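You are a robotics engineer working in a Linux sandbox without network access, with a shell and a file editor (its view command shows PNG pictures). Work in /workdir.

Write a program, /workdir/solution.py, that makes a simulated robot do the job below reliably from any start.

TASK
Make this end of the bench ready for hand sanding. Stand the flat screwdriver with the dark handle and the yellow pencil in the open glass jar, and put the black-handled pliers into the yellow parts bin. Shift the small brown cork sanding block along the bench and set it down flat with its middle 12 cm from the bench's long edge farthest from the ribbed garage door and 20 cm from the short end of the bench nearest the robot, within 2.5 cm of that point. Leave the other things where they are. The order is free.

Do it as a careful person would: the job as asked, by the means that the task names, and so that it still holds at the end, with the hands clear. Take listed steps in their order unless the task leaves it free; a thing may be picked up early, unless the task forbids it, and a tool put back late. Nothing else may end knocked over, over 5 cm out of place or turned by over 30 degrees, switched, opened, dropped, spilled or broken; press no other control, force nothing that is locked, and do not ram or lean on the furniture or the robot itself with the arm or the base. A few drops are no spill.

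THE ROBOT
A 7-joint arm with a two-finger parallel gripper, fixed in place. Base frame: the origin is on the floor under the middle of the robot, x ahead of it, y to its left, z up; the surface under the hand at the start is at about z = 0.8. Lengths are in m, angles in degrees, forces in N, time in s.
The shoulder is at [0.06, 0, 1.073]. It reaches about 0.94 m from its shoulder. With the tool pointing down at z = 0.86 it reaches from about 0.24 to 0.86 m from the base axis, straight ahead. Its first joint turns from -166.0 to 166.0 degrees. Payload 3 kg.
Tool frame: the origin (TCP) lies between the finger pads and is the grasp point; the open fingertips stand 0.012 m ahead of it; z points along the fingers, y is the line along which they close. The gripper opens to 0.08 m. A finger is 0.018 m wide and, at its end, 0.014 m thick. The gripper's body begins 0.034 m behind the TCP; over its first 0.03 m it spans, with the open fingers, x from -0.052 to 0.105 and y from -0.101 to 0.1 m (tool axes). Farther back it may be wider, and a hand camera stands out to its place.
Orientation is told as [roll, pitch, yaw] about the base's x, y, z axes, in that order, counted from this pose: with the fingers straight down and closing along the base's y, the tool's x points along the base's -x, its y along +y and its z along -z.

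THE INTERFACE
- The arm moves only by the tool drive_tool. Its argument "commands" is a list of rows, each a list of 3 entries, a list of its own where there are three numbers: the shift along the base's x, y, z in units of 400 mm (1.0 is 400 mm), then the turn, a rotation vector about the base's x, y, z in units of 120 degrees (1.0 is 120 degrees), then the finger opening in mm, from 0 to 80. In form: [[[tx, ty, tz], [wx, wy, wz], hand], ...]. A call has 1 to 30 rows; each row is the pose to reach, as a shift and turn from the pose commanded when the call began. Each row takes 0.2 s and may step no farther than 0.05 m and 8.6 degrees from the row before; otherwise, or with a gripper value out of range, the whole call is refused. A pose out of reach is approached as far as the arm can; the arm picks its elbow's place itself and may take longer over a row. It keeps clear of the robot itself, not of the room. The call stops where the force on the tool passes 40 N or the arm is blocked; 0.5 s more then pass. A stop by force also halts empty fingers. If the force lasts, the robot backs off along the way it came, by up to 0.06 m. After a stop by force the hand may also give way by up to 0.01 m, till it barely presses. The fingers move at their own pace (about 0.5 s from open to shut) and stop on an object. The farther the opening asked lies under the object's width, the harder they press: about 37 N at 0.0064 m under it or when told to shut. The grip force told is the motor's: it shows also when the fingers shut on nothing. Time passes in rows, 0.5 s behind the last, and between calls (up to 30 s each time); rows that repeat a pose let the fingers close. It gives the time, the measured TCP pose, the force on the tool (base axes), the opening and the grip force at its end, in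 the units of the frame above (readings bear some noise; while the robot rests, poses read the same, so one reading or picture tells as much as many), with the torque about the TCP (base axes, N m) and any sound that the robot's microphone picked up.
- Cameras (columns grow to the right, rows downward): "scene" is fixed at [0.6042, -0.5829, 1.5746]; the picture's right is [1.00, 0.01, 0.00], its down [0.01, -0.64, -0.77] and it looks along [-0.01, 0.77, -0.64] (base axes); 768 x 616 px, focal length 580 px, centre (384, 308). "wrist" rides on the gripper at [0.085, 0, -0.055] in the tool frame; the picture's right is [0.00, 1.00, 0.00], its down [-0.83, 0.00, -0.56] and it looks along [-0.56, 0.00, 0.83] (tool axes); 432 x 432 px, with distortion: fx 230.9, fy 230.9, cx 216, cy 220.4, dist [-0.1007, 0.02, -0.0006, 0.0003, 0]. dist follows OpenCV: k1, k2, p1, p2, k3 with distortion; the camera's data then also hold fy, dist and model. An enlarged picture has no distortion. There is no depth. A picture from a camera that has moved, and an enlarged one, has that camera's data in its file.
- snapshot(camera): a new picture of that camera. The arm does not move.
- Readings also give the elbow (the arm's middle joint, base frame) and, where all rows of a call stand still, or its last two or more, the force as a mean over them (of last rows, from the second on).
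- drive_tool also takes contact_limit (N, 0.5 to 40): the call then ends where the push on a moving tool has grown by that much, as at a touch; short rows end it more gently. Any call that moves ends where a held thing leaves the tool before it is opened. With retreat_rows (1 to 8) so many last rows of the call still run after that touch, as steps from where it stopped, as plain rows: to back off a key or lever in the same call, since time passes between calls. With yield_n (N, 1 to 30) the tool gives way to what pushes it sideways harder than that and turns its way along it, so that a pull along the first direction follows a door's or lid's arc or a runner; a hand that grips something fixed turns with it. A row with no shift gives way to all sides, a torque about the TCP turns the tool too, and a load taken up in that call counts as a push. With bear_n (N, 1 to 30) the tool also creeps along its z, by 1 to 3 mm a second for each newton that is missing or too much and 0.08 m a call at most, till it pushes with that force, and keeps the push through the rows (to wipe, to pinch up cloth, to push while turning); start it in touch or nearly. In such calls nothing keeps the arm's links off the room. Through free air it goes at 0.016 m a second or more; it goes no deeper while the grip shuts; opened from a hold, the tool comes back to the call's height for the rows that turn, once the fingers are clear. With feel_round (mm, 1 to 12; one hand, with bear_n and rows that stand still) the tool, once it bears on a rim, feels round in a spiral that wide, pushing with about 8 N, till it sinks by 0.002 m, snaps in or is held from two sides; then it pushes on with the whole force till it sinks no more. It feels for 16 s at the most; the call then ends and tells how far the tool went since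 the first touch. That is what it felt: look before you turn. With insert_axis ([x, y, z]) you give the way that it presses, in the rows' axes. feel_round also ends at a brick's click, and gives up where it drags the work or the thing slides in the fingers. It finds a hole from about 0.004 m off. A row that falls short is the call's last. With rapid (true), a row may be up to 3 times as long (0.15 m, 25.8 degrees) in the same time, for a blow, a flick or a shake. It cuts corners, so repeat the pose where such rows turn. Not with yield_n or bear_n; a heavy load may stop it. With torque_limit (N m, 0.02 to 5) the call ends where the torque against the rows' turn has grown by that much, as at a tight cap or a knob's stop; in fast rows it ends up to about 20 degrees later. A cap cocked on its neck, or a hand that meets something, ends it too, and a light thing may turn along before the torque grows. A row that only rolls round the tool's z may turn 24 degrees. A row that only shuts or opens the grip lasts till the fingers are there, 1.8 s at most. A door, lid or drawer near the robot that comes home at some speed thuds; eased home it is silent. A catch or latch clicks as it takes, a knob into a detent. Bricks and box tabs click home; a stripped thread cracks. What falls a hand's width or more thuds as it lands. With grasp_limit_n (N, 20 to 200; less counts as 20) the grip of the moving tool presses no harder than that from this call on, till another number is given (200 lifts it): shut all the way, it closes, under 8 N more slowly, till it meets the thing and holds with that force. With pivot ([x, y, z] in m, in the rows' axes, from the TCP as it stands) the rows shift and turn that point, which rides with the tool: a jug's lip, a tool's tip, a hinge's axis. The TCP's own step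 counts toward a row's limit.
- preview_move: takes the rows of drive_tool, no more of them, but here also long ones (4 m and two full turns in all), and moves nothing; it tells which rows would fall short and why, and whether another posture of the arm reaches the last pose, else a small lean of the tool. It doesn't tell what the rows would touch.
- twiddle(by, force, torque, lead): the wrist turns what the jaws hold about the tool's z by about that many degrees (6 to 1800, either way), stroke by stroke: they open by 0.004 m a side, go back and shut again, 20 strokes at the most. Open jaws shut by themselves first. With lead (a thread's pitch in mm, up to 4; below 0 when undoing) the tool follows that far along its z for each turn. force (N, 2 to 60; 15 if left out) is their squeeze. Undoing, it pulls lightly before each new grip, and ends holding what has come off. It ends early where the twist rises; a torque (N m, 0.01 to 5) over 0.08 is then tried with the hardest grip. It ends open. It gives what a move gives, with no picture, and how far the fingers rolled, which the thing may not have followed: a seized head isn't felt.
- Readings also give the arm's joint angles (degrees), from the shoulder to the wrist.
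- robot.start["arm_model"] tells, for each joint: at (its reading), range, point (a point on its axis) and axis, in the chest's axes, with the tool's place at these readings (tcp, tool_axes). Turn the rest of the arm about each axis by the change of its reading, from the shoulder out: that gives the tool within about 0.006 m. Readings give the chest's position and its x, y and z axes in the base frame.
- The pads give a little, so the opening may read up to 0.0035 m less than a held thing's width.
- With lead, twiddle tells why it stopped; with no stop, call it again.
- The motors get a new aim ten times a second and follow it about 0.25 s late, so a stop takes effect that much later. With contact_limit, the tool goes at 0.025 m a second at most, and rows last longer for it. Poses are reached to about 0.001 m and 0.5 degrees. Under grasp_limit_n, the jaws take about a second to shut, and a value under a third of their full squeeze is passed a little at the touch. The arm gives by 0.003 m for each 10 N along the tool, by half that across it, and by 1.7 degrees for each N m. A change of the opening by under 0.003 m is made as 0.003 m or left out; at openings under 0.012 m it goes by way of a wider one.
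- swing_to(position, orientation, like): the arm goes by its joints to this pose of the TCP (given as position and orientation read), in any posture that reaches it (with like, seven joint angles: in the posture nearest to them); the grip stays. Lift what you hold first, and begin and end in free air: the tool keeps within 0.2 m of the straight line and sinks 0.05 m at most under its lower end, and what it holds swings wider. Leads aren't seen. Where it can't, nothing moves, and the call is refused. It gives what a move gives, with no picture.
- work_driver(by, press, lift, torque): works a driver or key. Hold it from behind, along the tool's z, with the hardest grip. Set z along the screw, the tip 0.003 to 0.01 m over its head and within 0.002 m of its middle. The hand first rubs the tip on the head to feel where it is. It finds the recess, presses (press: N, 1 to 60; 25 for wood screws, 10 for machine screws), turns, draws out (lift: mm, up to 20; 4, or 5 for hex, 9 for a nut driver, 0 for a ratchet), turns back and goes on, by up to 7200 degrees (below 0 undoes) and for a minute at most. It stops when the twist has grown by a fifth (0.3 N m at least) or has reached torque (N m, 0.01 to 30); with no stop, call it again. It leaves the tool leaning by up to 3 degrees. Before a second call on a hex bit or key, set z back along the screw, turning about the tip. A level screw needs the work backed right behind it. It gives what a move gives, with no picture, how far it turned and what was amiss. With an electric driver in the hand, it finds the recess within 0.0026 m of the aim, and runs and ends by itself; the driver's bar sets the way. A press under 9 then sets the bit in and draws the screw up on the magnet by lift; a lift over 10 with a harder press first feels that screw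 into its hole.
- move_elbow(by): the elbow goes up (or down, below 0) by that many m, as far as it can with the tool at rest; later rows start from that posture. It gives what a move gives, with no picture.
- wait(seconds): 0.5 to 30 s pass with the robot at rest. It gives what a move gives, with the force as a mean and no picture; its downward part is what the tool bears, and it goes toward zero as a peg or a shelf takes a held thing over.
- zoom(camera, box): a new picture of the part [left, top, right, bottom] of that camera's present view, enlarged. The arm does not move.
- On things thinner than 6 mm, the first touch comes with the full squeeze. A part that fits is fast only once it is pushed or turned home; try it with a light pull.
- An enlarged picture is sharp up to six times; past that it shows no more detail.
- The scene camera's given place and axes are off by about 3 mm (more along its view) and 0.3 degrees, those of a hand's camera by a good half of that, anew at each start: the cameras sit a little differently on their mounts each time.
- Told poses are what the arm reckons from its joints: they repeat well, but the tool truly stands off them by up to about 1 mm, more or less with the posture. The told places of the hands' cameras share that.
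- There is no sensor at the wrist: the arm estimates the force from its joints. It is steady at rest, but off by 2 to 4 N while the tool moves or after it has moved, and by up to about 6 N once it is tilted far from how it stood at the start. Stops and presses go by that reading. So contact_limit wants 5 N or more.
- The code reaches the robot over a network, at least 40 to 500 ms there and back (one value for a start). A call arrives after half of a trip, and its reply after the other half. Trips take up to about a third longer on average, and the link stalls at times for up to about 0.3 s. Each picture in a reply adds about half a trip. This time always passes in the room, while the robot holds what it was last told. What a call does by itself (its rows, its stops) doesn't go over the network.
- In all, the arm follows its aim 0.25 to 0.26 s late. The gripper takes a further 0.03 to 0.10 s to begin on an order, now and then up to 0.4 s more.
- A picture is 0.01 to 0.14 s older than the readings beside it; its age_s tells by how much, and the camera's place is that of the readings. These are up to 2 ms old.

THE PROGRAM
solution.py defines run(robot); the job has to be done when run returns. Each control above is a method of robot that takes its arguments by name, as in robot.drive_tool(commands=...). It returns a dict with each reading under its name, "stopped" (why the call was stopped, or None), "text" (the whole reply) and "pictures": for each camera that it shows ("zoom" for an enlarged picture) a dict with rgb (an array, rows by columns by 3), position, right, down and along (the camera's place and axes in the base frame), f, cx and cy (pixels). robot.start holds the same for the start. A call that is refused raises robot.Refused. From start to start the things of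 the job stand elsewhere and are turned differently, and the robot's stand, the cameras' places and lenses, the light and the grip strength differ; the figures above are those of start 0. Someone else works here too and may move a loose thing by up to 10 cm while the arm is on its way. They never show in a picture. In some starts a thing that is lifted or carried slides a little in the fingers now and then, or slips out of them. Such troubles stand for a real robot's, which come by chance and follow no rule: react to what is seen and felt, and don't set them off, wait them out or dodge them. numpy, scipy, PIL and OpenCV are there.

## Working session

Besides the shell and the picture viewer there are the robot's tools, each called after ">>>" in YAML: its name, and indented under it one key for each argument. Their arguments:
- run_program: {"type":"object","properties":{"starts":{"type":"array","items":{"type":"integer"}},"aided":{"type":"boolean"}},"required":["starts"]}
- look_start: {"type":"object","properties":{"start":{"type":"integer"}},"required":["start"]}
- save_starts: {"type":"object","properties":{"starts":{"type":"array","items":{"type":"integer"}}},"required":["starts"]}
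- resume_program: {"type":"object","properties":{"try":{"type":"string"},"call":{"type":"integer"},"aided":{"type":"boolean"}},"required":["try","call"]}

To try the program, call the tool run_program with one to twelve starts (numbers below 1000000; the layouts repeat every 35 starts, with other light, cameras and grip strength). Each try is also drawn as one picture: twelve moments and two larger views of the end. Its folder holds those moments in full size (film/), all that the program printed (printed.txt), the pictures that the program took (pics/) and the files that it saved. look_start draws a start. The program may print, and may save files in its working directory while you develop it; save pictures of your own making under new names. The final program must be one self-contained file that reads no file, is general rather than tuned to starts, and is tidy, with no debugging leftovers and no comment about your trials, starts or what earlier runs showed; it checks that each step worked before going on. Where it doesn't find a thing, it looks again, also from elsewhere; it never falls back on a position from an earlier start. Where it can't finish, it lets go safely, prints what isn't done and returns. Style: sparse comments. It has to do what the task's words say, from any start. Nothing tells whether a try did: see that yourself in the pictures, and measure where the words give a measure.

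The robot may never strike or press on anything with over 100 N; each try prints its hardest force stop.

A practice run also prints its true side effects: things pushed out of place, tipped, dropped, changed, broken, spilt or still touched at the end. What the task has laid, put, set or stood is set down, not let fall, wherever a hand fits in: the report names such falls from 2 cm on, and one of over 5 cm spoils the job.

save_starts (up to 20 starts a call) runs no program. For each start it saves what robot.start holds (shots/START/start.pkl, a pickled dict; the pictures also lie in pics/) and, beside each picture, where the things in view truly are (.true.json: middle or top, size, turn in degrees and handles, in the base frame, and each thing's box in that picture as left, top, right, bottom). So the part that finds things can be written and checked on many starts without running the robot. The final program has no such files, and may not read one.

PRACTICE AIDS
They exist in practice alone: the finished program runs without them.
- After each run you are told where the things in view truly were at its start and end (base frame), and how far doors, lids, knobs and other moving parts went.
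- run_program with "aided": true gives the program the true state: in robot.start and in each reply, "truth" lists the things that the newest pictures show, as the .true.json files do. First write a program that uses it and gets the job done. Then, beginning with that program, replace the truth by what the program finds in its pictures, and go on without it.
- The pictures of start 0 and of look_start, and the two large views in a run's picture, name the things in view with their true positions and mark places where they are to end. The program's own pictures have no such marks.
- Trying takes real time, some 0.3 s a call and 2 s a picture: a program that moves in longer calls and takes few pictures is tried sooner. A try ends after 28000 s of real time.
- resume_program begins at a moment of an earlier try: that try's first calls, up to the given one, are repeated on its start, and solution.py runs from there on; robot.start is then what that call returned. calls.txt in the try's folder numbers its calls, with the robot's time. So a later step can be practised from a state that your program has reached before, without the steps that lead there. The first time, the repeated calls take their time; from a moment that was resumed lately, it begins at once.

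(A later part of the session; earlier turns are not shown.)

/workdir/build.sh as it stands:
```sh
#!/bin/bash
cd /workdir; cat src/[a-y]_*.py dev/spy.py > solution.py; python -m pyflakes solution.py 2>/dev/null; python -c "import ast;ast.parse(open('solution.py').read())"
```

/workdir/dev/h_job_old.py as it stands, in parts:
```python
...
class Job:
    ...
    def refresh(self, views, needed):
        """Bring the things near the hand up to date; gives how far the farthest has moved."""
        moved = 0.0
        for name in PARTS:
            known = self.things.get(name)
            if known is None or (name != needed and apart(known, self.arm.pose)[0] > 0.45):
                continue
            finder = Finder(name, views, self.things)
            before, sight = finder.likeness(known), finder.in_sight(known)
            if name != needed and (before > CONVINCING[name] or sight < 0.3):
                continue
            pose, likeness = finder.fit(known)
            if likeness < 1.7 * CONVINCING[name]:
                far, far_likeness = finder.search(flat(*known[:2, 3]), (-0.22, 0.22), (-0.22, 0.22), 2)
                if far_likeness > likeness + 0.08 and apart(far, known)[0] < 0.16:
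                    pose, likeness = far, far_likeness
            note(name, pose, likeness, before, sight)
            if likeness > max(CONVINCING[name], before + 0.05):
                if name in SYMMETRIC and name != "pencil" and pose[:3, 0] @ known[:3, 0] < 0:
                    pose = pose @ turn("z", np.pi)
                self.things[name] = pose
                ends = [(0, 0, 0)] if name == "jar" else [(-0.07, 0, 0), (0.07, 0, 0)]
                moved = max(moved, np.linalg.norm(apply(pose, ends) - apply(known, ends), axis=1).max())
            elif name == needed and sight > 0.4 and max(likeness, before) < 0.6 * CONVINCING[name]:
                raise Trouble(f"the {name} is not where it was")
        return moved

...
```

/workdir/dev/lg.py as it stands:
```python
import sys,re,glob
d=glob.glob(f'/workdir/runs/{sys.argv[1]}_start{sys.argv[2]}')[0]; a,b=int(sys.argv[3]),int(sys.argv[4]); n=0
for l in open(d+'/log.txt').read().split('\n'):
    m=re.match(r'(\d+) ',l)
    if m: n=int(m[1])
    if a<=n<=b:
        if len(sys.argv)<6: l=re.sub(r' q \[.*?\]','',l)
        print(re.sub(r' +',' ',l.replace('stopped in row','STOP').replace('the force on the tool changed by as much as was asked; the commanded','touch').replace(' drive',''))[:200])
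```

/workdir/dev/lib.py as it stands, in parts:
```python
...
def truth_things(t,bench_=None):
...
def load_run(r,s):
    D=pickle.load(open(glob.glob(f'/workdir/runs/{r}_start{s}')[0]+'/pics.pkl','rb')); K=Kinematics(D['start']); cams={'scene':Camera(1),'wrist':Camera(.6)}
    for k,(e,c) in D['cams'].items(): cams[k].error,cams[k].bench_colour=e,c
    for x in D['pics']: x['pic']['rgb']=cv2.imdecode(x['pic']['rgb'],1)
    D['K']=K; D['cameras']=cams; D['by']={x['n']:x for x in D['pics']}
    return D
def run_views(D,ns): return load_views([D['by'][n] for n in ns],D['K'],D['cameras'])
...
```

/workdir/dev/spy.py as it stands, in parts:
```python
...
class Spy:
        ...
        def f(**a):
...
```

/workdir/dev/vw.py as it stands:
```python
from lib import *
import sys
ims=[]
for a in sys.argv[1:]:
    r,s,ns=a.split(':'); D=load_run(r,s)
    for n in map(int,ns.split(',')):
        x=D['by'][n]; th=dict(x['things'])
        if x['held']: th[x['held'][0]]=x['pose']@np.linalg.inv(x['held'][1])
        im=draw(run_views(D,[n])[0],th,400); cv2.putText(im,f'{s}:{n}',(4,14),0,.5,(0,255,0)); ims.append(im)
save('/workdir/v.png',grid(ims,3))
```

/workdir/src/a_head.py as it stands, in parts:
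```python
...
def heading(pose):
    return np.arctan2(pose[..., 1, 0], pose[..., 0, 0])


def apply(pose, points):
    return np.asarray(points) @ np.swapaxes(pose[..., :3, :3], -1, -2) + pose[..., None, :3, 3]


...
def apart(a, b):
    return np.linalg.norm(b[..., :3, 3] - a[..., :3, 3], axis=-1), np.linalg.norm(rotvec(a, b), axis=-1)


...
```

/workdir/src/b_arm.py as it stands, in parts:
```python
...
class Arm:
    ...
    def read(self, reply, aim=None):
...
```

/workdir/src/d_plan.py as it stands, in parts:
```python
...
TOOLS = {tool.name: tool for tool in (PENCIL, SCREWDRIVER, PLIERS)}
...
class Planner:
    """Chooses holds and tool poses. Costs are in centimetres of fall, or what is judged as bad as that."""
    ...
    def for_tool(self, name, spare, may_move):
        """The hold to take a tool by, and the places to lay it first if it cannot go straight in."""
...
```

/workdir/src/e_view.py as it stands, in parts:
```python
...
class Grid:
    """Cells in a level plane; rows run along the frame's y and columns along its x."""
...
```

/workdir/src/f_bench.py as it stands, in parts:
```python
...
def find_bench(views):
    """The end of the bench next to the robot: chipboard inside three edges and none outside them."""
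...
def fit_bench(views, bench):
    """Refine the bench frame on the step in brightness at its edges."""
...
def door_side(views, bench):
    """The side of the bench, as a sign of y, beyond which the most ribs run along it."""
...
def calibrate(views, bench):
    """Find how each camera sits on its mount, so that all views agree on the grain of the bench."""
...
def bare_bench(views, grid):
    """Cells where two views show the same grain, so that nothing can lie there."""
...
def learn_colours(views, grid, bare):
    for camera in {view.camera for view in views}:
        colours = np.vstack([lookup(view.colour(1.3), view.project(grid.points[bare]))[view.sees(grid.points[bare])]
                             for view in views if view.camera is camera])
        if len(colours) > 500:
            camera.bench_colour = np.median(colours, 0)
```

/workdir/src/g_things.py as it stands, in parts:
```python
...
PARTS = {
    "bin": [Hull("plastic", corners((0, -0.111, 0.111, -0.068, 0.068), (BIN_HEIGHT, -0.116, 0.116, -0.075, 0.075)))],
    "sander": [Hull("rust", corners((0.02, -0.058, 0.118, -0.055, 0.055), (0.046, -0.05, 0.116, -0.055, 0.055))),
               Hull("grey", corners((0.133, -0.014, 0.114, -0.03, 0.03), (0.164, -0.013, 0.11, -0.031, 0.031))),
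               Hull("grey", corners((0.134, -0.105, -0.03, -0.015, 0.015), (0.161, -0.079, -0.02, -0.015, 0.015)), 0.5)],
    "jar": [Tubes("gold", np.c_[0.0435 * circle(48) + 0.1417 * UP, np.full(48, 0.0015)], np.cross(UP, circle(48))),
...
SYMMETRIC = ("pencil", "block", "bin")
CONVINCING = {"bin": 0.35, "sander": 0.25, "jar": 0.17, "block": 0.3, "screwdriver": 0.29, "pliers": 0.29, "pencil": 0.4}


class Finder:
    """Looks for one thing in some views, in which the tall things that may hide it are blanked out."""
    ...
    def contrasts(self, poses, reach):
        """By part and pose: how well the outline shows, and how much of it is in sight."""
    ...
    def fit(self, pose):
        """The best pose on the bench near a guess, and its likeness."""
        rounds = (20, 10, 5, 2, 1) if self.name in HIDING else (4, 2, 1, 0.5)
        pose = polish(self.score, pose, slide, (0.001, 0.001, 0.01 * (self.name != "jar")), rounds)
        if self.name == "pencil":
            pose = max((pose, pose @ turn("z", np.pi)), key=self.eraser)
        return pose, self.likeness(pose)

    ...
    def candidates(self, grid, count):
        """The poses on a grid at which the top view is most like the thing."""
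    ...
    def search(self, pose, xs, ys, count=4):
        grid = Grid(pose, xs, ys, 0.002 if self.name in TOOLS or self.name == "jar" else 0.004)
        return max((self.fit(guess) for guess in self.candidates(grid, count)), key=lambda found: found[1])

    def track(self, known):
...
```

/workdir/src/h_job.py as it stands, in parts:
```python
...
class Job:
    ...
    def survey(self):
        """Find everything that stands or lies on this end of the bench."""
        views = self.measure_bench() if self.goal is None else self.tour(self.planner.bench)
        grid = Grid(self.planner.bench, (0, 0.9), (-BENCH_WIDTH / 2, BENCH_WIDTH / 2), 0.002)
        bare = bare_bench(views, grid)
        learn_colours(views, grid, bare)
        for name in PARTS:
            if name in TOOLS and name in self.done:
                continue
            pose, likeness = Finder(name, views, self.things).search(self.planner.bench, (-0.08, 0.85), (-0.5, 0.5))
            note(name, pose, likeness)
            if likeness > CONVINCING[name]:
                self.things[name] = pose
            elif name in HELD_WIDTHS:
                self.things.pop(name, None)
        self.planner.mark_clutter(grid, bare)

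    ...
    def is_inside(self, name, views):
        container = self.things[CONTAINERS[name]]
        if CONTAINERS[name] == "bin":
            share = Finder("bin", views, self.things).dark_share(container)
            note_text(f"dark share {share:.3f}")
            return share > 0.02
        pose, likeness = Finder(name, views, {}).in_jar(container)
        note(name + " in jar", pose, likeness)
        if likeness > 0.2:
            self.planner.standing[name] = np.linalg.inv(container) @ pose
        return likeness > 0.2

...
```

```bash
cd /workdir && python - <<'EOF'
p='/workdir/src/g_things.py'; s=open(p).read()
s=s.replace('''        return max((self.fit(guess) for guess in self.candidates(grid, count)), key=lambda found: found[1])
''','''        best = (None, -np.inf)
        for k, guess in enumerate(self.candidates(grid, 3 * count)):
            if k >= count and best[1] > 1.7 * CONVINCING[self.name]:
                break
            best = max(best, self.fit(guess), key=lambda found: found[1])
        return best
''')
s=s.replace('''"pencil": 0.4}
''','''"pencil": 0.4}
SEEN_INSIDE = {"pencil": 0.45, "screwdriver": 0.22, "pliers": 0.012}
''')
open(p,'w').write(s)
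p='/workdir/src/h_job.py'; s=open(p).read()
s=s.replace("return share > 0.02","return share > SEEN_INSIDE[name]").replace("likeness > 0.2:","likeness > SEEN_INSIDE[name]:").replace("return likeness > 0.2","return likeness > SEEN_INSIDE[name]")
s=s.replace('''            pose, likeness = Finder(name, views, self.things).search(self.planner.bench, (-0.08, 0.85), (-0.5, 0.5))
''','''            finder = Finder(name, views, self.things)
            finds = [finder.search(self.planner.bench, (-0.08, 0.85), (-0.5, 0.5))]
            finds += [finder.fit(self.things[name])] if name in self.things else []
            pose, likeness = max(finds, key=lambda found: found[1])
''')
open(p,'w').write(s)
EOF
cd dev; cat > t_x.py <<'EOF'
from lib import *
D=load_run('011',39); ns=[x['n'] for x in D['pics'] if 140<x['n']<=156][-8:]; print(ns)
V=run_views(D,ns); f=Finder('bin',V,{})
g=Grid(D['bench'],(-.08,.85),(-.5,.5),.004)
for c in f.candidates(g,12):
    p,l=f.fit(c); print(c[:2,3].round(3),round(np.degrees(heading(c))),p[:2,3].round(3),round(np.degrees(heading(p))),round(l,2))
EOF
python t_x.py; cd ..; ./build.sh
```

```text
[141, 142, 144, 145, 149, 150, 154, 155]
[0.693 0.333] -98 [0.676 0.372] -96 0.4
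[0.657 0.297] 174 [0.636 0.384] 174 0.26
[0.693 0.293] 174 [0.729 0.362] -140 0.12
[0.673 0.333] 90 [0.676 0.371] 84 0.41
[0.665 0.333] -94 [0.676 0.371] -96 0.41
[0.669 0.301] 130 [0.672 0.323] 86 0.29
[0.697 0.301] -122 [0.676 0.371] -96 0.41
[0.705 0.329] 90 [0.681 0.423] 84 0.68
[0.685 0.329] -138 [0.681 0.423] -96 0.67
[0.669 0.329] 134 [0.676 0.371] 85 0.43
[0.673 0.301] 90 [0.676 0.371] 84 0.41
[0.677 0.425] -98 [0.681 0.423] -96 0.67
```

>>> run_program:
  starts: [70,71,72,73,74,75,76,77,78,79,80,81]
  aided: true

```text
start 70: the program ran to its end; ended at 454 s after 215 calls; force stops 0; side effects: none; picture: runs/012_start70/film.png
truly, at the start (base frame, m): flat screwdriver middle [0.526, 0.058, 0.813], turned -78.0 degrees; brush jar middle [0.701, 0.351, 0.879], turned 168.0 degrees; pencil middle [0.587, 0.176, 0.804], turned -32.0 degrees; pliers middle [0.721, -0.15, 0.808], turned 140.0 degrees; parts bin middle [0.892, 0.306, 0.862], turned -51.0 degrees; sanding block middle [0.402, 0.214, 0.815], turned -45.0 degrees; bench top top [0.092, 0.856, 0.8], turned -45.0 degrees; long mitred rail middle [0.387, 0.409, 0.819], turned 43.0 degrees
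truly, at the end (base frame, m): flat screwdriver middle [0.7, 0.351, 0.903], turned 167.0 degrees; brush jar middle [0.701, 0.351, 0.879], turned 168.0 degrees; pencil middle [0.701, 0.361, 0.872], turned 74.0 degrees; parts bin middle [0.893, 0.306, 0.862], turned -51.0 degrees; sanding block middle [0.602, -0.078, 0.815], turned -45.0 degrees; bench top top [0.092, 0.856, 0.8], turned -45.0 degrees; sheet sander switch middle [0.809, 0.013, 0.969], slid to 0.0 (shut 0.0, open 0.01); rear paper clamp middle [0.794, -0.058, 0.819], turned to -0.0 degrees (shut 0.0, open 70.0); sheet sander middle [0.81, 0.004, 0.883], turned 97.0 degrees; front paper clamp middle [0.771, 0.121, 0.819], turned to -0.0 degrees (shut 0.0, open 70.0)
truly, parts that move: sheet sander switch slides from 0 (shut) to 10 (open) mm: 0 at the start, 0 to 0 on the way, 0 at the end; front paper clamp turns from 0 (shut) to 70 (open) degrees: -0 at the start, -0 to -0 on the way, -0 at the end; rear paper clamp turns from 0 (shut) to 70 (open) degrees: -0 at the start, -0 to -0 on the way, -0 at the end
pencil: the pencil slipped out of the fingers

start 71: the program ran to its end; ended at 812 s after 344 calls; force stops 0; side effects: none; picture: runs/012_start71/film.png
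truly, at the start (base frame, m): flat screwdriver middle [0.431, 0.464, 0.813], turned -33.0 degrees; brush jar middle [0.292, 0.645, 0.879], turned 103.0 degrees; pencil middle [0.391, 0.589, 0.804], turned 13.0 degrees; pliers middle [0.693, 0.365, 0.808], turned 159.0 degrees; parts bin middle [0.382, 0.846, 0.862], turned -83.0 degrees; sanding block middle [0.256, 0.486, 0.815], turned 0.0 degrees; bench top top [-0.44, 0.72, 0.8], turned 0.0 degrees; long mitred rail middle [0.085, 0.613, 0.819], turned 88.0 degrees
truly, at the end (base frame, m): flat screwdriver middle [0.293, 0.647, 0.904], turned -9.0 degrees; brush jar middle [0.292, 0.645, 0.879], turned 103.0 degrees; pencil middle [0.283, 0.645, 0.872], turned 90.0 degrees; pliers middle [0.406, 0.824, 0.812], turned 177.0 degrees; parts bin middle [0.383, 0.847, 0.862], turned -82.0 degrees; sanding block middle [0.579, 0.421, 0.815], turned 180.0 degrees; bench top top [-0.44, 0.72, 0.8], turned 0.0 degrees; long mitred rail middle [0.085, 0.613, 0.819], turned 88.0 degrees; front paper clamp middle [0.56, 0.681, 0.819], turned to -0.0 degrees (shut 0.0, open 70.0); sheet sander switch middle [0.663, 0.631, 0.969], slid to 0.0 (shut 0.0, open 0.01); sheet sander middle [0.67, 0.625, 0.883], turned 142.0 degrees
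truly, parts that move: sheet sander switch slides from 0 (shut) to 10 (open) mm: 0 at the start, 0 to 0 on the way, 0 at the end; front paper clamp turns from 0 (shut) to 70 (open) degrees: -0 at the start, -0 to -0 on the way, -0 at the end; rear paper clamp turns from 0 (shut) to 70 (open) degrees: -0 at the start, -0 to -0 on the way, -0 at the end
pliers: the pliers slipped out of the fingers
screwdriver: cannot see the screwdriver in the jar
screwdriver: cannot see the screwdriver in the jar
screwdriver: cannot see the screwdriver in the jar
screwdriver: cannot see the screwdriver in the jar
screwdriver: cannot see the screwdriver in the jar

start 72: the program ran to its end; ended at 382 s after 187 calls; force stops 0; side effects: none; picture: runs/012_start72/film.png
truly, at the start (base frame, m): flat screwdriver middle [0.279, 0.377, 0.813], turned -78.0 degrees; brush jar middle [0.27, 0.666, 0.879], turned -69.0 degrees; pencil middle [0.339, 0.494, 0.804], turned -32.0 degrees; pliers middle [0.448, 0.143, 0.808], turned 166.0 degrees; parts bin middle [0.617, 0.606, 0.862], turned -145.0 degrees; sanding block middle [0.095, 0.44, 0.815], turned -45.0 degrees; bench top top [-0.156, 1.174, 0.8], turned -45.0 degrees
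truly, at the end (base frame, m): flat screwdriver middle [0.269, 0.666, 0.904], turned 155.0 degrees; brush jar middle [0.27, 0.666, 0.879], turned -69.0 degrees; pencil middle [0.264, 0.661, 0.871], turned 152.0 degrees; pliers middle [0.633, 0.601, 0.812], turned 138.0 degrees; parts bin middle [0.615, 0.609, 0.862], turned -145.0 degrees; sanding block middle [0.351, 0.242, 0.815], turned 135.0 degrees; bench top top [-0.156, 1.174, 0.8], turned -45.0 degrees; sheet sander switch middle [0.561, 0.332, 0.969], slid to 0.0 (shut 0.0, open 0.01); rear paper clamp middle [0.546, 0.26, 0.819], turned to -0.0 degrees (shut 0.0, open 70.0); sheet sander middle [0.562, 0.322, 0.883], turned 97.0 degrees; front paper clamp middle [0.524, 0.439, 0.819], turned to -0.0 degrees (shut 0.0, open 70.0)
truly, parts that move: sheet sander switch slides from 0 (shut) to 10 (open) mm: 0 at the start, 0 to 0 on the way, 0 at the end; front paper clamp turns from 0 (shut) to 70 (open) degrees: -0 at the start, -0 to -0 on the way, -0 at the end; rear paper clamp turns from 0 (shut) to 70 (open) degrees: -0 at the start, -0 to -0 on the way, -0 at the end

start 73: the program ran to its end; ended at 469 s after 189 calls; force stops 0; side effects: none; picture: runs/012_start73/film.png
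truly, at the start (base frame, m): flat screwdriver middle [0.562, -0.048, 0.813], turned -78.0 degrees; brush jar middle [0.628, 0.297, 0.879], turned 36.0 degrees; pencil middle [0.622, 0.07, 0.804], turned -32.0 degrees; pliers middle [0.627, -0.229, 0.808], turned -149.0 degrees; parts bin middle [0.901, 0.196, 0.862], turned -153.0 degrees; sanding block middle [0.364, -0.005, 0.815], turned -45.0 degrees; bench top top [0.127, 0.75, 0.8], turned -45.0 degrees
truly, at the end (base frame, m): flat screwdriver middle [0.627, 0.297, 0.904], turned 132.0 degrees; brush jar middle [0.628, 0.297, 0.879], turned 36.0 degrees; pencil middle [0.623, 0.293, 0.871], turned 109.0 degrees; pliers middle [0.923, 0.183, 0.812], turned 142.0 degrees; parts bin middle [0.903, 0.195, 0.862], turned -152.0 degrees; sanding block middle [0.637, -0.182, 0.815], turned -45.0 degrees; bench top top [0.127, 0.75, 0.8], turned -45.0 degrees; sheet sander switch middle [0.844, -0.093, 0.969], slid to 0.0 (shut 0.0, open 0.01); rear paper clamp middle [0.829, -0.165, 0.819], turned to -0.0 degrees (shut 0.0, open 70.0); sheet sander middle [0.845, -0.102, 0.883], turned 97.0 degrees; front paper clamp middle [0.807, 0.015, 0.819], turned to -0.0 degrees (shut 0.0, open 70.0)
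truly, parts that move: sheet sander switch slides from 0 (shut) to 10 (open) mm: 0 at the start, 0 to 0 on the way, 0 at the end; rear paper clamp turns from 0 (shut) to 70 (open) degrees: -0 at the start, -0 to -0 on the way, -0 at the end; front paper clamp turns from 0 (shut) to 70 (open) degrees: -0 at the start, -0 to -0 on the way, -0 at the end

start 74: the program ran to its end; ended at 706 s after 345 calls; force stops 0; side effects: none; picture: runs/012_start74/film.png
truly, at the start (base frame, m): flat screwdriver middle [0.164, 0.569, 0.813], turned -123.0 degrees; brush jar middle [0.472, 0.743, 0.879], turned -22.0 degrees; pencil middle [0.289, 0.609, 0.804], turned -77.0 degrees; pliers middle [0.062, 0.285, 0.808], turned -103.0 degrees; parts bin middle [0.68, 0.424, 0.862], turned 174.0 degrees; sanding block middle [0.36, 0.731, 0.815], turned -90.0 degrees; sheet sander switch middle [0.331, 0.337, 0.969], slid to 0.0 (shut 0.0, open 0.01); sheet sander middle [0.325, 0.33, 0.883], turned 52.0 degrees; front paper clamp middle [0.381, 0.44, 0.819], turned to -0.0 degrees (shut 0.0, open 70.0); rear paper clamp middle [0.27, 0.297, 0.819], turned to -0.0 degrees (shut 0.0, open 70.0)
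truly, at the end (base frame, m): flat screwdriver middle [0.618, 0.761, 0.814], turned -9.0 degrees; brush jar middle [0.472, 0.743, 0.879], turned -22.0 degrees; pencil middle [0.476, 0.752, 0.873], turned -19.0 degrees; parts bin middle [0.68, 0.423, 0.862], turned 174.0 degrees; sanding block middle [0.117, 0.421, 0.815], turned 44.0 degrees; sheet sander switch middle [0.331, 0.337, 0.969], slid to 0.0 (shut 0.0, open 0.01); long mitred rail middle [0.313, 0.915, 0.819], turned -2.0 degrees; front paper clamp middle [0.381, 0.44, 0.819], turned to -0.0 degrees (shut 0.0, open 70.0); sheet sander middle [0.325, 0.33, 0.883], turned 52.0 degrees
truly, parts that move: sheet sander switch slides from 0 (shut) to 10 (open) mm: 0 at the start, 0 to 0 on the way, 0 at the end; front paper clamp turns from 0 (shut) to 70 (open) degrees: -0 at the start, -0 to -0 on the way, -0 at the end; rear paper clamp turns from 0 (shut) to 70 (open) degrees: -0 at the start, -0 to -0 on the way, -0 at the end
screwdriver: cannot see the screwdriver in the jar
screwdriver: found no way to bring the screwdriver into the jar
screwdriver: found no way to bring the screwdriver into the jar
screwdriver: found no way to bring the screwdriver into the jar
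block: the block met something on its way down
screwdriver: found no way to bring the screwdriver into the jar
screwdriver: found no way to bring the screwdriver into the jar
Not done: the screwdriver.

start 75: the program ran to its end; ended at 320 s after 132 calls; force stops 0; side effects: none; picture: runs/012_start75/film.png
truly, at the start (base frame, m): flat screwdriver middle [0.589, 0.216, 0.813], turned -168.0 degrees; brush jar middle [0.867, 0.003, 0.879], turned -143.0 degrees; pencil middle [0.706, 0.156, 0.804], turned -122.0 degrees; pliers middle [0.345, 0.113, 0.808], turned 101.0 degrees; parts bin middle [0.812, -0.267, 0.862], turned 11.0 degrees; sanding block middle [0.599, 0.4, 0.815], turned -135.0 degrees; bench top top [1.386, 0.651, 0.8], turned -135.0 degrees; sheet sander switch middle [0.543, -0.066, 0.969], slid to 0.0 (shut 0.0, open 0.01); sheet sander middle [0.534, -0.067, 0.883], turned 7.0 degrees
truly, at the end (base frame, m): flat screwdriver middle [0.865, 0.003, 0.904], turned 132.0 degrees; brush jar middle [0.867, 0.003, 0.879], turned -143.0 degrees; pencil middle [0.869, 0.012, 0.872], turned -25.0 degrees; pliers middle [0.817, -0.277, 0.812], turned 117.0 degrees; parts bin middle [0.812, -0.267, 0.862], turned 11.0 degrees; sanding block middle [0.453, 0.143, 0.815], turned -134.0 degrees; sheet sander switch middle [0.543, -0.066, 0.969], slid to 0.0 (shut 0.0, open 0.01); rear paper clamp middle [0.472, -0.051, 0.819], turned to -0.0 degrees (shut 0.0, open 70.0); sheet sander middle [0.534, -0.067, 0.883], turned 7.0 degrees; front paper clamp middle [0.651, -0.029, 0.819], turned to -0.0 degrees (shut 0.0, open 70.0)
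truly, parts that move: sheet sander switch slides from 0 (shut) to 10 (open) mm: 0 at the start, 0 to 0 on the way, 0 at the end; front paper clamp turns from 0 (shut) to 70 (open) degrees: -0 at the start, -0 to -0 on the way, -0 at the end; rear paper clamp turns from 0 (shut) to 70 (open) degrees: -0 at the start, -0 to -0 on the way, -0 at the end

start 76: the simulator could not run this start; take another

start 77: the program did not end by itself; ended at 15 s after 14 calls; force stops 0; side effects: none; picture: runs/012_start77/film.png
truly, at the start (base frame, m): flat screwdriver middle [0.279, 0.306, 0.813], turned -78.0 degrees; brush jar middle [0.358, 0.682, 0.879], turned 62.0 degrees; pencil middle [0.339, 0.423, 0.804], turned -32.0 degrees; pliers middle [0.402, 0.069, 0.808], turned -91.0 degrees; parts bin middle [0.727, 0.528, 0.862], turned -55.0 degrees; sanding block middle [0.057, 0.356, 0.815], turned -45.0 degrees; long mitred rail middle [0.14, 0.657, 0.819], turned 43.0 degrees
truly, at the end (base frame, m): flat screwdriver middle [0.279, 0.306, 0.813], turned -78.0 degrees; brush jar middle [0.358, 0.682, 0.879], turned 62.0 degrees; pencil middle [0.339, 0.423, 0.804], turned -32.0 degrees; pliers middle [0.402, 0.069, 0.808], turned -91.0 degrees; parts bin middle [0.727, 0.528, 0.862], turned -55.0 degrees; sanding block middle [0.057, 0.356, 0.815], turned -45.0 degrees; sheet sander switch middle [0.561, 0.261, 0.969], slid to 0.0 (shut 0.0, open 0.01); sheet sander middle [0.562, 0.252, 0.883], turned 97.0 degrees; rear paper clamp middle [0.546, 0.189, 0.819], turned to -0.0 degrees (shut 0.0, open 70.0); front paper clamp middle [0.524, 0.369, 0.819], turned to -0.0 degrees (shut 0.0, open 70.0)
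truly, parts that move: sheet sander switch slides from 0 (shut) to 10 (open) mm: 0 at the start, 0 to 0 on the way, 0 at the end; front paper clamp turns from 0 (shut) to 70 (open) degrees: -0 at the start, -0 to -0 on the way, -0 at the end; rear paper clamp turns from 0 (shut) to 70 (open) degrees: -0 at the start, -0 to -0 on the way, -0 at the end

start 78: the program ran to its end; ended at 276 s after 127 calls; force stops 0; side effects: none; picture: runs/012_start78/film.png
truly, at the start (base frame, m): flat screwdriver middle [0.447, 0.357, 0.813], turned -168.0 degrees; brush jar middle [0.819, 0.24, 0.879], turned 95.0 degrees; pencil middle [0.564, 0.297, 0.804], turned -122.0 degrees; pliers middle [0.282, 0.218, 0.808], turned -144.0 degrees; parts bin middle [0.737, -0.082, 0.862], turned 56.0 degrees; sanding block middle [0.523, 0.518, 0.815], turned -135.0 degrees; bench top top [1.244, 0.792, 0.8], turned -135.0 degrees; sheet sander switch middle [0.402, 0.075, 0.969], slid to 0.0 (shut 0.0, open 0.01); sheet sander middle [0.393, 0.074, 0.883], turned 7.0 degrees
truly, at the end (base frame, m): flat screwdriver middle [0.823, 0.249, 0.909], turned -112.0 degrees; brush jar middle [0.819, 0.24, 0.879], turned 95.0 degrees; pencil middle [0.829, 0.24, 0.872], turned -109.0 degrees; pliers middle [0.737, -0.09, 0.812], turned -33.0 degrees; parts bin middle [0.738, -0.083, 0.862], turned 56.0 degrees; sanding block middle [0.312, 0.283, 0.815], turned -135.0 degrees; sheet sander switch middle [0.402, 0.075, 0.969], slid to 0.0 (shut 0.0, open 0.01); rear paper clamp middle [0.33, 0.09, 0.819], turned to -0.0 degrees (shut 0.0, open 70.0); sheet sander middle [0.393, 0.074, 0.883], turned 7.0 degrees; front paper clamp middle [0.51, 0.112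, 0.819], turned to -0.0 degrees (shut 0.0, open 70.0)
truly, parts that move: sheet sander switch slides from 0 (shut) to 10 (open) mm: 0 at the start, 0 to 0 on the way, 0 at the end; front paper clamp turns from 0 (shut) to 70 (open) degrees: -0 at the start, -0 to -0 on the way, -0 at the end; rear paper clamp turns from 0 (shut) to 70 (open) degrees: -0 at the start, -0 to -0 on the way, -0 at the end

start 79: the program ran to its end; ended at 396 s after 186 calls; force stops 0; side effects: none; picture: runs/012_start79/film.png
truly, at the start (base frame, m): flat screwdriver middle [0.331, 0.464, 0.813], turned -33.0 degrees; brush jar middle [0.124, 0.753, 0.879], turned 84.0 degrees; pencil middle [0.291, 0.589, 0.804], turned 13.0 degrees; pliers middle [0.478, 0.332, 0.808], turned -2.0 degrees; parts bin middle [0.359, 0.871, 0.862], turned 78.0 degrees; sanding block middle [0.101, 0.385, 0.815], turned 0.0 degrees; bench top top [-0.54, 0.72, 0.8], turned 0.0 degrees
truly, at the end (base frame, m): flat screwdriver middle [0.123, 0.753, 0.904], turned 164.0 degrees; brush jar middle [0.124, 0.753, 0.879], turned 84.0 degrees; pencil middle [0.125, 0.761, 0.872], turned -9.0 degrees; pliers middle [0.385, 0.894, 0.812], turned -178.0 degrees; parts bin middle [0.361, 0.872, 0.862], turned 78.0 degrees; sanding block middle [0.478, 0.421, 0.815], turned 179.0 degrees; bench top top [-0.54, 0.72, 0.8], turned 0.0 degrees; sheet sander switch middle [0.563, 0.631, 0.969], slid to 0.0 (shut 0.0, open 0.01); rear paper clamp middle [0.603, 0.57, 0.819], turned to -0.0 degrees (shut 0.0, open 70.0); sheet sander middle [0.57, 0.625, 0.883], turned 142.0 degrees; front paper clamp middle [0.46, 0.681, 0.819], turned to -0.0 degrees (shut 0.0, open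 70.0)
truly, parts that move: sheet sander switch slides from 0 (shut) to 10 (open) mm: 0 at the start, 0 to 0 on the way, 0 at the end; front paper clamp turns from 0 (shut) to 70 (open) degrees: -0 at the start, -0 to -0 on the way, -0 at the end; rear paper clamp turns from 0 (shut) to 70 (open) degrees: -0 at the start, -0 to -0 on the way, -0 at the end

start 80: the program ran to its end; ended at 372 s after 158 calls; force stops 0; side effects: none; picture: runs/012_start80/film.png
truly, at the start (base frame, m): flat screwdriver middle [0.527, -0.012, 0.813], turned -78.0 degrees; brush jar middle [0.581, 0.33, 0.879], turned 15.0 degrees; pencil middle [0.587, 0.105, 0.804], turned -32.0 degrees; pliers middle [0.593, -0.254, 0.808], turned -65.0 degrees; parts bin middle [0.907, 0.221, 0.862], turned -148.0 degrees; sanding block middle [0.402, -0.052, 0.815], turned -45.0 degrees
truly, at the end (base frame, m): flat screwdriver middle [0.583, 0.331, 0.904], turned -42.0 degrees; brush jar middle [0.581, 0.33, 0.879], turned 15.0 degrees; pencil middle [0.574, 0.327, 0.871], turned 92.0 degrees; pliers middle [0.939, 0.215, 0.812], turned 142.0 degrees; parts bin middle [0.909, 0.22, 0.862], turned -148.0 degrees; sanding block middle [0.6, -0.146, 0.815], turned -45.0 degrees; sheet sander switch middle [0.809, -0.058, 0.969], slid to 0.0 (shut 0.0, open 0.01); rear paper clamp middle [0.794, -0.129, 0.819], turned to -0.0 degrees (shut 0.0, open 70.0); sheet sander middle [0.81, -0.067, 0.883], turned 97.0 degrees; front paper clamp middle [0.772, 0.05, 0.819], turned to -0.0 degrees (shut 0.0, open 70.0)
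truly, parts that move: sheet sander switch slides from 0 (shut) to 10 (open) mm: 0 at the start, 0 to 0 on the way, 0 at the end; rear paper clamp turns from 0 (shut) to 70 (open) degrees: -0 at the start, -0 to -0 on the way, -0 at the end; front paper clamp turns from 0 (shut) to 70 (open) degrees: -0 at the start, -0 to -0 on the way, -0 at the end

start 81: the program ran to its end; ended at 540 s after 242 calls; force stops 0; side effects: none; picture: runs/012_start81/film.png
truly, at the start (base frame, m): flat screwdriver middle [0.527, -0.012, 0.813], turned -78.0 degrees; brush jar middle [0.471, 0.249, 0.879], turned 39.0 degrees; pencil middle [0.587, 0.105, 0.804], turned -32.0 degrees; pliers middle [0.674, -0.256, 0.808], turned 92.0 degrees; parts bin middle [0.723, 0.293, 0.862], turned -71.0 degrees; sanding block middle [0.425, -0.094, 0.815], turned -45.0 degrees; bench top top [0.092, 0.785, 0.8], turned -45.0 degrees
truly, at the end (base frame, m): flat screwdriver middle [0.527, -0.012, 0.813], turned -78.0 degrees; brush jar middle [0.471, 0.249, 0.879], turned 39.0 degrees; pencil middle [0.463, 0.247, 0.872], turned 107.0 degrees; pliers middle [0.722, 0.282, 0.812], turned 20.0 degrees; parts bin middle [0.723, 0.293, 0.862], turned -71.0 degrees; sanding block middle [0.6, -0.149, 0.815], turned 135.0 degrees; bench top top [0.092, 0.785, 0.8], turned -45.0 degrees; long mitred rail middle [0.387, 0.339, 0.819], turned 43.0 degrees
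truly, parts that move: sheet sander switch slides from 0 (shut) to 10 (open) mm: 0 at the start, 0 to 0 on the way, 0 at the end; rear paper clamp turns from 0 (shut) to 70 (open) degrees: -0 at the start, -0 to -0 on the way, -0 at the end; front paper clamp turns from 0 (shut) to 70 (open) degrees: -0 at the start, -0 to -0 on the way, -0 at the end
screwdriver: cannot see the screwdriver in the jar
screwdriver: cannot see the screwdriver in the jar
screwdriver: cannot see the screwdriver in the jar
screwdriver: cannot see the screwdriver in the jar
screwdriver: cannot see the screwdriver in the jar
screwdriver: cannot see the screwdriver in the jar
Not done: the screwdriver.
```

```bash
cd /workdir && python dev/sum.py 012; ls runs/012_start76 runs/012_start77; cat runs/012_start77/printed.txt | tail -20; tail -5 runs/012_start77/calls.txt; free -m
```

```text
012_start70 SURVEY T:pen L T:pen 
    ##55  op 0.0 pencil t90 inhand [-57.  -2. 102.] stopped in row 5: the held thing left the tool; the commanded pose is now the measured one 
    
    !!56 PRINT pencil: the pencil slipped out of the fingers
    ASIDE SURVEY T:pen {84 [45 -0 43] 32 -> [44 -0 46] 34} P (g2 l1) C 0.74 T:pli L T:pli {140 [-54  0 42] 150 -> [-53  0 46] 146} P (g8 l1) <148 pliers 44> C 0.045 T:scr P {171 [64 0 43] 33 -> [62 0 48] 38} (g1 l1) C 0.62 T:blo L  cpu 120
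012_start71 SURVEY <6 long mitred  379> <12 long mitred  379> T:pen L {44 [ 3 -0 11] -20 -> [-2 -0 10] -19} T:pen P (g1 l1) C 0.78 T:pli L T:pli 
    ##137  op 0.0 pliers t109 inhand [ 54. -24. 222.] stopped in row 12: the held thing left the tool; the commanded pose is now the measured on 
    
    !!138 PRINT pliers: the pliers slipped out of the fingers
    ASIDE SURVEY T:pli P (g10 l2) <171 pliers 65> C 0.035 C 0.06 0.03 0.07 
    !!184 PRINT screwdriver: cannot see the screwdriver in the jar
    ASIDE SURVEY C 0.05 0.04 0.08 
    !!204 PRINT screwdriver: cannot see the screwdriver in the jar
    ASIDE SURVEY C 0.1 0.03 0.08 
    !!225 PRINT screwdriver: cannot see the screwdriver in the jar
    ASIDE SURVEY C 0.05 0.04 0.07 
    !!245 PRINT screwdriver: cannot see the screwdriver in the jar
    ASIDE SURVEY T:blo L C 0.07 0.04 0.07 
    !!295 PRINT screwdriver: cannot see the screwdriver in the jar
    ASIDE SURVEY T:scr {323 [73 -0 25] 18 -> [66 -0 28] 23} P {327 [66 -0 28] 23 -> [72 -0 26] 20} (g1 l1) C 0.7  cpu 165
012_start72 SURVEY T:pen L T:pen P (g2 l0) C 0.66 T:pli L T:pli {112 [45 -0 52] 42 -> [23 0 69] 67} P <119 parts bin 3> (g8 l1) [drop 55 t1] C 0.046 T:scr P (g1 l4) C 0.04 0.39 T:blo L  cpu 99
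012_start73 SURVEY T:pen L T:pen P (g1 l1) C 0.75 T:pli L T:pli {113 [-62 -0 24] 165 -> [-62 -0 21] 168} P (g8 l2) [drop 66 t1] C 0.096 T:scr P (g1 l3) C 0.05 0.45 T:blo L  cpu 94
012_start74 SURVEY T:pen L T:pen P (g2 l1) C 0.74 T:pli P {87 [45 0 52] 42 -> [44 -0 57] 49} (g6 l1) [drop 45 t1] C 0.035 T:scr P {120 [-64  0 43] 147 -> [-70  0 -2] 179} (g5 l1) <127 flat screwdr 87> C 0.08 0.17 0.08 
    !!138 PRINT screwdriver: cannot see the screwdriver in the jar
    ASIDE SURVEY T:scr 
    !!150 PRINT screwdriver: found no way to bring the screwdriver into the jar
    ASIDE SURVEY T:scr 
    !!162 PRINT screwdriver: found no way to bring the screwdriver into the jar
    ASIDE SURVEY T:scr 
    !!174 PRINT screwdriver: found no way to bring the screwdriver into the jar
    ASIDE SURVEY T:blo {203 [-36  6 29] -15 -> [-33  7 36] -26} L 
    !!229 PRINT block: the block met something on its way down
    ASIDE L {233 [-33  7 36] -26 -> [-30  6 39] -27} {249 [-30  6 39] -27 -> [-34  7 39] -23} SURVEY T:blo L T:scr 
    !!309 PRINT screwdriver: found no way to bring the screwdriver into the jar
    ASIDE SURVEY T:scr 
    !!327 PRINT screwdriver: found no way to bring the screwdriver into the jar
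    ASIDE SURVEY 
    !!341 PRINT Not done: the screwdriver.
     cpu 167
012_start75 SURVEY T:pen P (g4 l0) C 0.72 T:pli P {62 [63 0 25] 15 -> [58 0 27] 18} (g6 l1) [drop 53 t1] C 0.040 T:scr P (g1 l2) C 0.23 T:blo L  cpu 77
/workdir/runs/012_start76 no log
/workdir/runs/012_start77 no log
012_start78 SURVEY T:pen P (g3 l1) C 0.8 T:pli {57 [45 -0 52] 42 -> [22 0 63] 65} P (g6 l1) [drop 45 t1] C 0.028 T:scr P (g1 l1) C 0.55 T:blo L  cpu 92
012_start79 SURVEY T:pen L T:pen P (g1 l1) C 0.73 T:pli L T:pli P (g10 l1) <119 pliers 61> C 0.055 T:scr P (g1 l2) C 0.36 T:blo L {172 [ 1 0 19] -0 -> [ 2 0 17] 3}  cpu 98
012_start80 SURVEY T:pen L T:pen P (g1 l1) C 0.8 T:pli {86 [-66 -0  6] 180 -> [-65  0  4] -179} P (g9 l12) <95 pliers 42> <95 parts bin 3> C 0.129 T:scr P (g1 l2) C 0.53 T:blo L  cpu 82
012_start81 SURVEY T:pen L T:pen P (g2 l1) C 0.69 T:pli P (g5 l0) [drop 42 t1] C 0.033 C 0.05 0.07 0.05 
    !!109 PRINT screwdriver: cannot see the screwdriver in the jar
    ASIDE SURVEY C 0.13 0.06 0.05 
    !!130 PRINT screwdriver: cannot see the screwdriver in the jar
    ASIDE SURVEY C 0.06 0.05 0.05 
    !!150 PRINT screwdriver: cannot see the screwdriver in the jar
    ASIDE SURVEY C 0.04 0.05 0.03 
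    !!170 PRINT screwdriver: cannot see the screwdriver in the jar
    ASIDE SURVEY T:blo L C 0.08 0.06 0.05 
    !!220 PRINT screwdriver: cannot see the screwdriver in the jar
    ASIDE SURVEY C 0.05 0.07 0.05 
    !!240 PRINT screwdriver: cannot see the screwdriver in the jar
    ASIDE 
    !!240 PRINT Not done: the screwdriver.
     cpu 154
runs/012_start76:
pics
printed.txt
solution.py

runs/012_start77:
calls.txt
film
film.png
pics
printed.txt
solution.py
10 10.5 s snapshot
11 10.7 s zoom
12 14.8 s drive_tool
13 14.9 s snapshot
14 15.1 s zoom
               total        used        free      shared  buff/cache   available
Mem:            3984         299        3756          13         107        3685
Swap:              0           0           0
```

```bash
cd /workdir && cat runs/012_start77/printed.txt runs/012_start76/printed.txt; ls runs/012_start77/pics runs/012_start76/pics; dmesg 2>/dev/null | tail -5; cat /sys/fs/cgroup/memory.max /sys/fs/cgroup/memory.peak /sys/fs/cgroup/memory.events 2>/dev/null; grep -h "see screwdriver \[" runs/012_start71/log.txt runs/012_start81/log.txt; python dev/lg.py 012 74 100 130
```

```text
runs/012_start76/pics:
000_scene.json
000_scene.png
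000_wrist.json
000_wrist.png
001_scene.json
001_scene.png
002_wrist.json
002_wrist.png
004_wrist.json
004_wrist.png
005_zoom.json
005_zoom.png
008_wrist.json
008_wrist.png
009_zoom.json
009_zoom.png
011_wrist.json
011_wrist.png
012_zoom.json
012_zoom.png
015_wrist.json
015_wrist.png
016_zoom.json
016_zoom.png
020_wrist.json
020_wrist.png
021_zoom.json
021_zoom.png
024_wrist.json
024_wrist.png
025_zoom.json
025_zoom.png
030_wrist.json
030_wrist.png
031_zoom.json
031_zoom.png
036_wrist.json
036_wrist.png
037_zoom.json
037_zoom.png
040_wrist.json
040_wrist.png
041_zoom.json
041_zoom.png
051_wrist.json
051_wrist.png
052_zoom.json
052_zoom.png
055_wrist.json
055_wrist.png
056_zoom.json
056_zoom.png
059_wrist.json
059_wrist.png
060_zoom.json
060_zoom.png
065_wrist.json
065_wrist.png
066_zoom.json
066_zoom.png
072_wrist.json
072_wrist.png
073_zoom.json
073_zoom.png
076_wrist.json
076_wrist.png
077_zoom.json
077_zoom.png
080_wrist.json
080_wrist.png
081_zoom.json
081_zoom.png
085_wrist.json
085_wrist.png
086_zoom.json
086_zoom.png
091_wrist.json
091_wrist.png
092_zoom.json
092_zoom.png
095_wrist.json
095_wrist.png
096_zoom.json
096_zoom.png
098_wrist.json
098_wrist.png
099_zoom.json
099_zoom.png
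105_wrist.json
105_wrist.png
106_zoom.json
106_zoom.png
110_wrist.json
110_wrist.png
111_zoom.json
111_zoom.png
114_wrist.json
114_wrist.png
115_zoom.json
115_zoom.png
124_wrist.json
124_wrist.png
125_zoom.json
125_zoom.png
127_wrist.json
127_wrist.png
128_zoom.json
128_zoom.png
131_wrist.json
131_wrist.png
132_zoom.json
132_zoom.png

runs/012_start77/pics:
000_scene.json
000_scene.png
000_wrist.json
000_wrist.png
001_scene.json
001_scene.png
002_wrist.json
002_wrist.png
004_wrist.json
004_wrist.png
005_zoom.json
005_zoom.png
008_wrist.json
008_wrist.png
009_zoom.json
009_zoom.png
011_wrist.json
011_wrist.png
012_zoom.json
012_zoom.png
015_wrist.json
015_wrist.png
016_zoom.json
016_zoom.png
   see screwdriver [0.299 0.298 0.812] 176 err [-132. -166.] [0.17]
   see screwdriver [0.359 0.299 0.812] 176 err [ -72. -165.] [0.21]
   see screwdriver [0.202 0.298 0.812] 4 err [-229. -166.] [0.18]
   see screwdriver [0.364 0.3   0.812] 177 err [ -67. -164.] [0.23]
   see screwdriver [0.124 0.298 0.812] 176 err [-307. -166.] [0.19]
   see screwdriver [0.123 0.298 0.812] 4 err [-308. -166.] [0.24]
   see screwdriver [0.429 0.463 0.812] -33 err [-2. -1.] [0.43]
   see screwdriver [0.43  0.463 0.812] -34 err [-1. -1.] [0.43 0.42 2.11]
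   see screwdriver [0.427 0.465 0.812] -33 err [-4.  1.] [0.44 0.46 1.88]
   see screwdriver [0.427 0.466 0.812] -34 err [-4.  2.] [0.42 0.42 1.51]
   see screwdriver [ 0.847 -0.217  0.812] 48 err [ 320. -205.] [0.24]
   see screwdriver [ 0.847 -0.217  0.812] 48 err [ 320. -205.] [0.23]
   see screwdriver [ 0.846 -0.218  0.812] 48 err [ 319. -206.] [0.26]
   see screwdriver [ 0.846 -0.218  0.812] 48 err [ 319. -206.] [0.22]
   see screwdriver [ 0.846 -0.218  0.812] 48 err [ 319. -206.] [0.22]
   see screwdriver [ 0.844 -0.22   0.812] 48 err [ 317. -208.] [0.23]
100 199.8 [0.684, 0.467, 0.905] F 0.2 op 0.0658 
101 201.1 [0.683, 0.466, 0.923] F -1.4 op 0.0658 
102 202.5 [0.674, 0.46, 0.992] F -0.5 op 0.0658 
== confirm pliers cpu 45
 dark share 0.035
== take screwdriver cpu 45
105 210.1 [0.204, 0.633, 0.995] F -1.0 op 0.0498 
 see screwdriver [0.163 0.569 0.812] -123 err [-1. -0.] [0.45 0.45 2.09]
108 216.7 [0.204, 0.632, 0.877] F 0.0 op 0.0498 
 see screwdriver [0.161 0.566 0.812] -122 err [-3. -3.] [0.31 0.32 0.54]
111 220.7 [0.204, 0.633, 0.83] F -0.9 op 0.0498 
112 222.7 [0.204, 0.633, 0.818] F -0.8 op 0.0498 
 see screwdriver [0.159 0.562 0.812] -123 err [-5. -7.] [0.3 0.3 0.62]
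115 225.4 [0.204, 0.633, 0.818] F -0.3 op 0.0311 
116 226.6 [0.204, 0.632, 0.835] F -1.0 op 0.0311 screwdriver t3 inhand [-63. -0. 42.] 
117 229.0 [0.204, 0.633, 0.999] F -1.0 op 0.0311 screwdriver t3 inhand [-63. 0. 42.] 
 hold screwdriver [-64. 0. 43.] 147 -> [-64. 0. 43.] 147
== put_in cpu 49
120 235.9 [0.443, 0.74, 1.158] F 0.1 op 0.0311 screwdriver t104 inhand [-61. 1. 48.] 
 see jar [0.471 0.743 0.8 ] 90 err [-1. -0.] [0.52 0.52 1.19]
 hold screwdriver [-64. 0. 43.] 147 -> [-70. 0. -2.] 179
123 238.0 [0.498, 0.746, 1.155] F -1.4 op 0.0311 screwdriver t109 inhand [-61. -0. 48.] 
 see jar [0.471 0.743 0.8 ] 90 err [-1. -0.] [0.58 0.58 1.2 ]
 hold screwdriver [-70. 0. -2.] 179 -> [-70. 0. -2.] 179
126 245.0 [0.499, 0.746, 1.018] F -0.8 op 0.0311 screwdriver t109 inhand [-62. 1. 47.] 
127 247.4 [0.499, 0.746, 1.002] F 0.5 op 0.0311 screwdriver t109 inhand [-61. 1. 48.] 
 put screwdriver: cost 0.0053 left 0.001
 MOVED flat screwdriver [0.532, 0.748, 0.932] [0.618, 0.761, 0.814] 5.0 -9.0 tilt 165
 MOVED pencil [0.47, 0.753, 0.874] [0.476, 0.752, 0.873] -19.0 -19.0 tilt 158
130 249.5 [0.499, 0.746, 1.002] F 0.6 op 0.0462 
```

```bash
cd /workdir/dev && python vw.py 012:74:118,119,121,122,124,125 012:81:5,9,12 && cp ../v.png ../v1.png; cat > t_mem.py <<'EOF'
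from lib import *
import resource,time
rss=lambda:resource.getrusage(resource.RUSAGE_SELF).ru_maxrss//1024
D=load_run('012',81); print('loaded',rss())
ns=[x['n'] for x in D['pics']][:10]; print(ns); V=run_views(D,ns); t0=time.time()
b=find_bench(V); print('bench',rss(),time.time()-t0); door_side(V,b); calibrate(V,b); print('cal',rss(),time.time()-t0); b=fit_bench(V,b)
g=Grid(b,(0,.9),(-.42,.42),.002); bare=bare_bench(V,g); learn_colours(V,g,bare); print('bare',rss(),time.time()-t0); th={}
for n in PARTS:
    th[n],l=Finder(n,V,th).search(b,(-.08,.85),(-.5,.5)); print(n,round(l,2),rss(),round(time.time()-t0,1))
tt=truth_things(D['pics'][9]['truth']); f=Finder('screwdriver',V,th); print(f.fit(tt['screwdriver'])[1],f.contrasts(f.fit(tt['screwdriver'])[0][None],.002))
pl=Planner(D['K']); pl.things.update(th); pl.things.update(tt); pl.bench=b
for n in TOOLS: pl.for_tool(n,D['goal'],True); print(n,rss(),round(time.time()-t0,1))
EOF
python t_mem.py
```

```text
loaded 236
[2, 4, 5, 7, 8, 10, 11, 13, 14, 16]
bench 311 0.8102772235870361
cal 315 1.3535845279693604
bare 317 2.0082833766937256
bin 0.77 348 2.6
sander 0.32 394 6.6
jar 0.35 456 7.9
block 0.77 456 8.5
screwdriver 0.43 490 11.5
pliers 0.53 512 14.1
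pencil 0.83 512 14.9
0.43548819115887216 (array([[0.41533867],
       [0.49593676]]), array([[4.38137547],
       [3.86454252]]))
pencil 512 17.0
screwdriver 512 18.6
pliers 512 23.6Traceback (most recent call last):
  File "/workdir/dev/vw.py", line 7, in <module>
    x=D['by'][n]; th=dict(x['things'])
      ~~~~~~~^^^
KeyError: 9
```

View /workdir/v1.png

```text
The path /workdir/v1.png does not exist. Please provide a valid path.
```

```bash
cd /workdir/dev && python vw.py 012:74:118,119,121,122,124,125 012:81:5,8,11 && cp ../v.png ../v1.png; cat > t_x.py <<'EOF'
from lib import *
for s,lo,hi in((81,1,14),(81,109,122),(71,1,14),(71,184,197)):
    D=load_run('012',s); ns=[x['n'] for x in D['pics'] if lo<x['n']<=hi][-9:]; print(s,ns)
    V=run_views(D,ns); th=D['pics'][12]['things']; f=Finder('screwdriver',V,th); tt=truth_things(D['pics'][9]['truth'])['screwdriver']; print(' true',tt[:2,3],np.degrees(heading(tt)),f.fit(tt)[1])
    g=Grid(D['bench'],(-.08,.85),(-.5,.5),.002)
    print(' '.join(f"{apply(np.linalg.inv(D['bench']),c[None,:3,3])[0,:2].round(2)}{'*' if apart(c,tt)[0]<.02 else ''}" for c in f.candidates(g,12)))
EOF
python t_x.py
```

```text
81 [2, 4, 5, 7, 8, 10, 11, 13, 14]
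 true [ 0.527 -0.012] -78.0 0.4029880130418282
[-0.02  0.09] [-0.02  0.07] [-0.02  0.17] [-0.02  0.12] [-0.02  0.05] [-0.02  0.13] [-0.02  0.03] [-0.02  0.02] [0.16 0.42] [0.59 0.42] [0.35 0.26]* [0.21 0.42]
81 [110, 111, 113, 114, 116, 117, 119, 120, 122]
 true [ 0.527 -0.012] -78.0 0.4239821526540363
[-0.02  0.17] [-0.02  0.07] [-0.02  0.09] [-0.02  0.12] [-0.02  0.12] [-0.02  0.05] [-0.02  0.04] [-0.02  0.15] [0.24 0.42] [0.21 0.42] [-0.02  0.02] [0.34 0.26]*
71 [2, 4, 5, 7, 8, 10, 11, 13, 14]
 true [0.431 0.464] -33.0 0.24783407926746318
[0.67 0.42] [0.62 0.42] [0.7  0.42] [0.59 0.42] [0.58 0.42] [0.62 0.42] [0.66 0.42] [0.73 0.42] [ 0.7  -0.32] [0.69 0.42] [0.48 0.2 ] [0.72 0.42]
71 [185, 186, 188, 189, 191, 192, 194, 195, 197]
 true [0.431 0.464] -33.0 0.40715917747309005
[0.08 0.04] [0.34 0.26]* [0.42 0.42] [0.39 0.42] [0.11 0.21] [0.1  0.03] [0.58 0.42] [0.11 0.02] [0.45 0.42] [0.39 0.42] [ 0.69 -0.32] [0.54 0.42]
```

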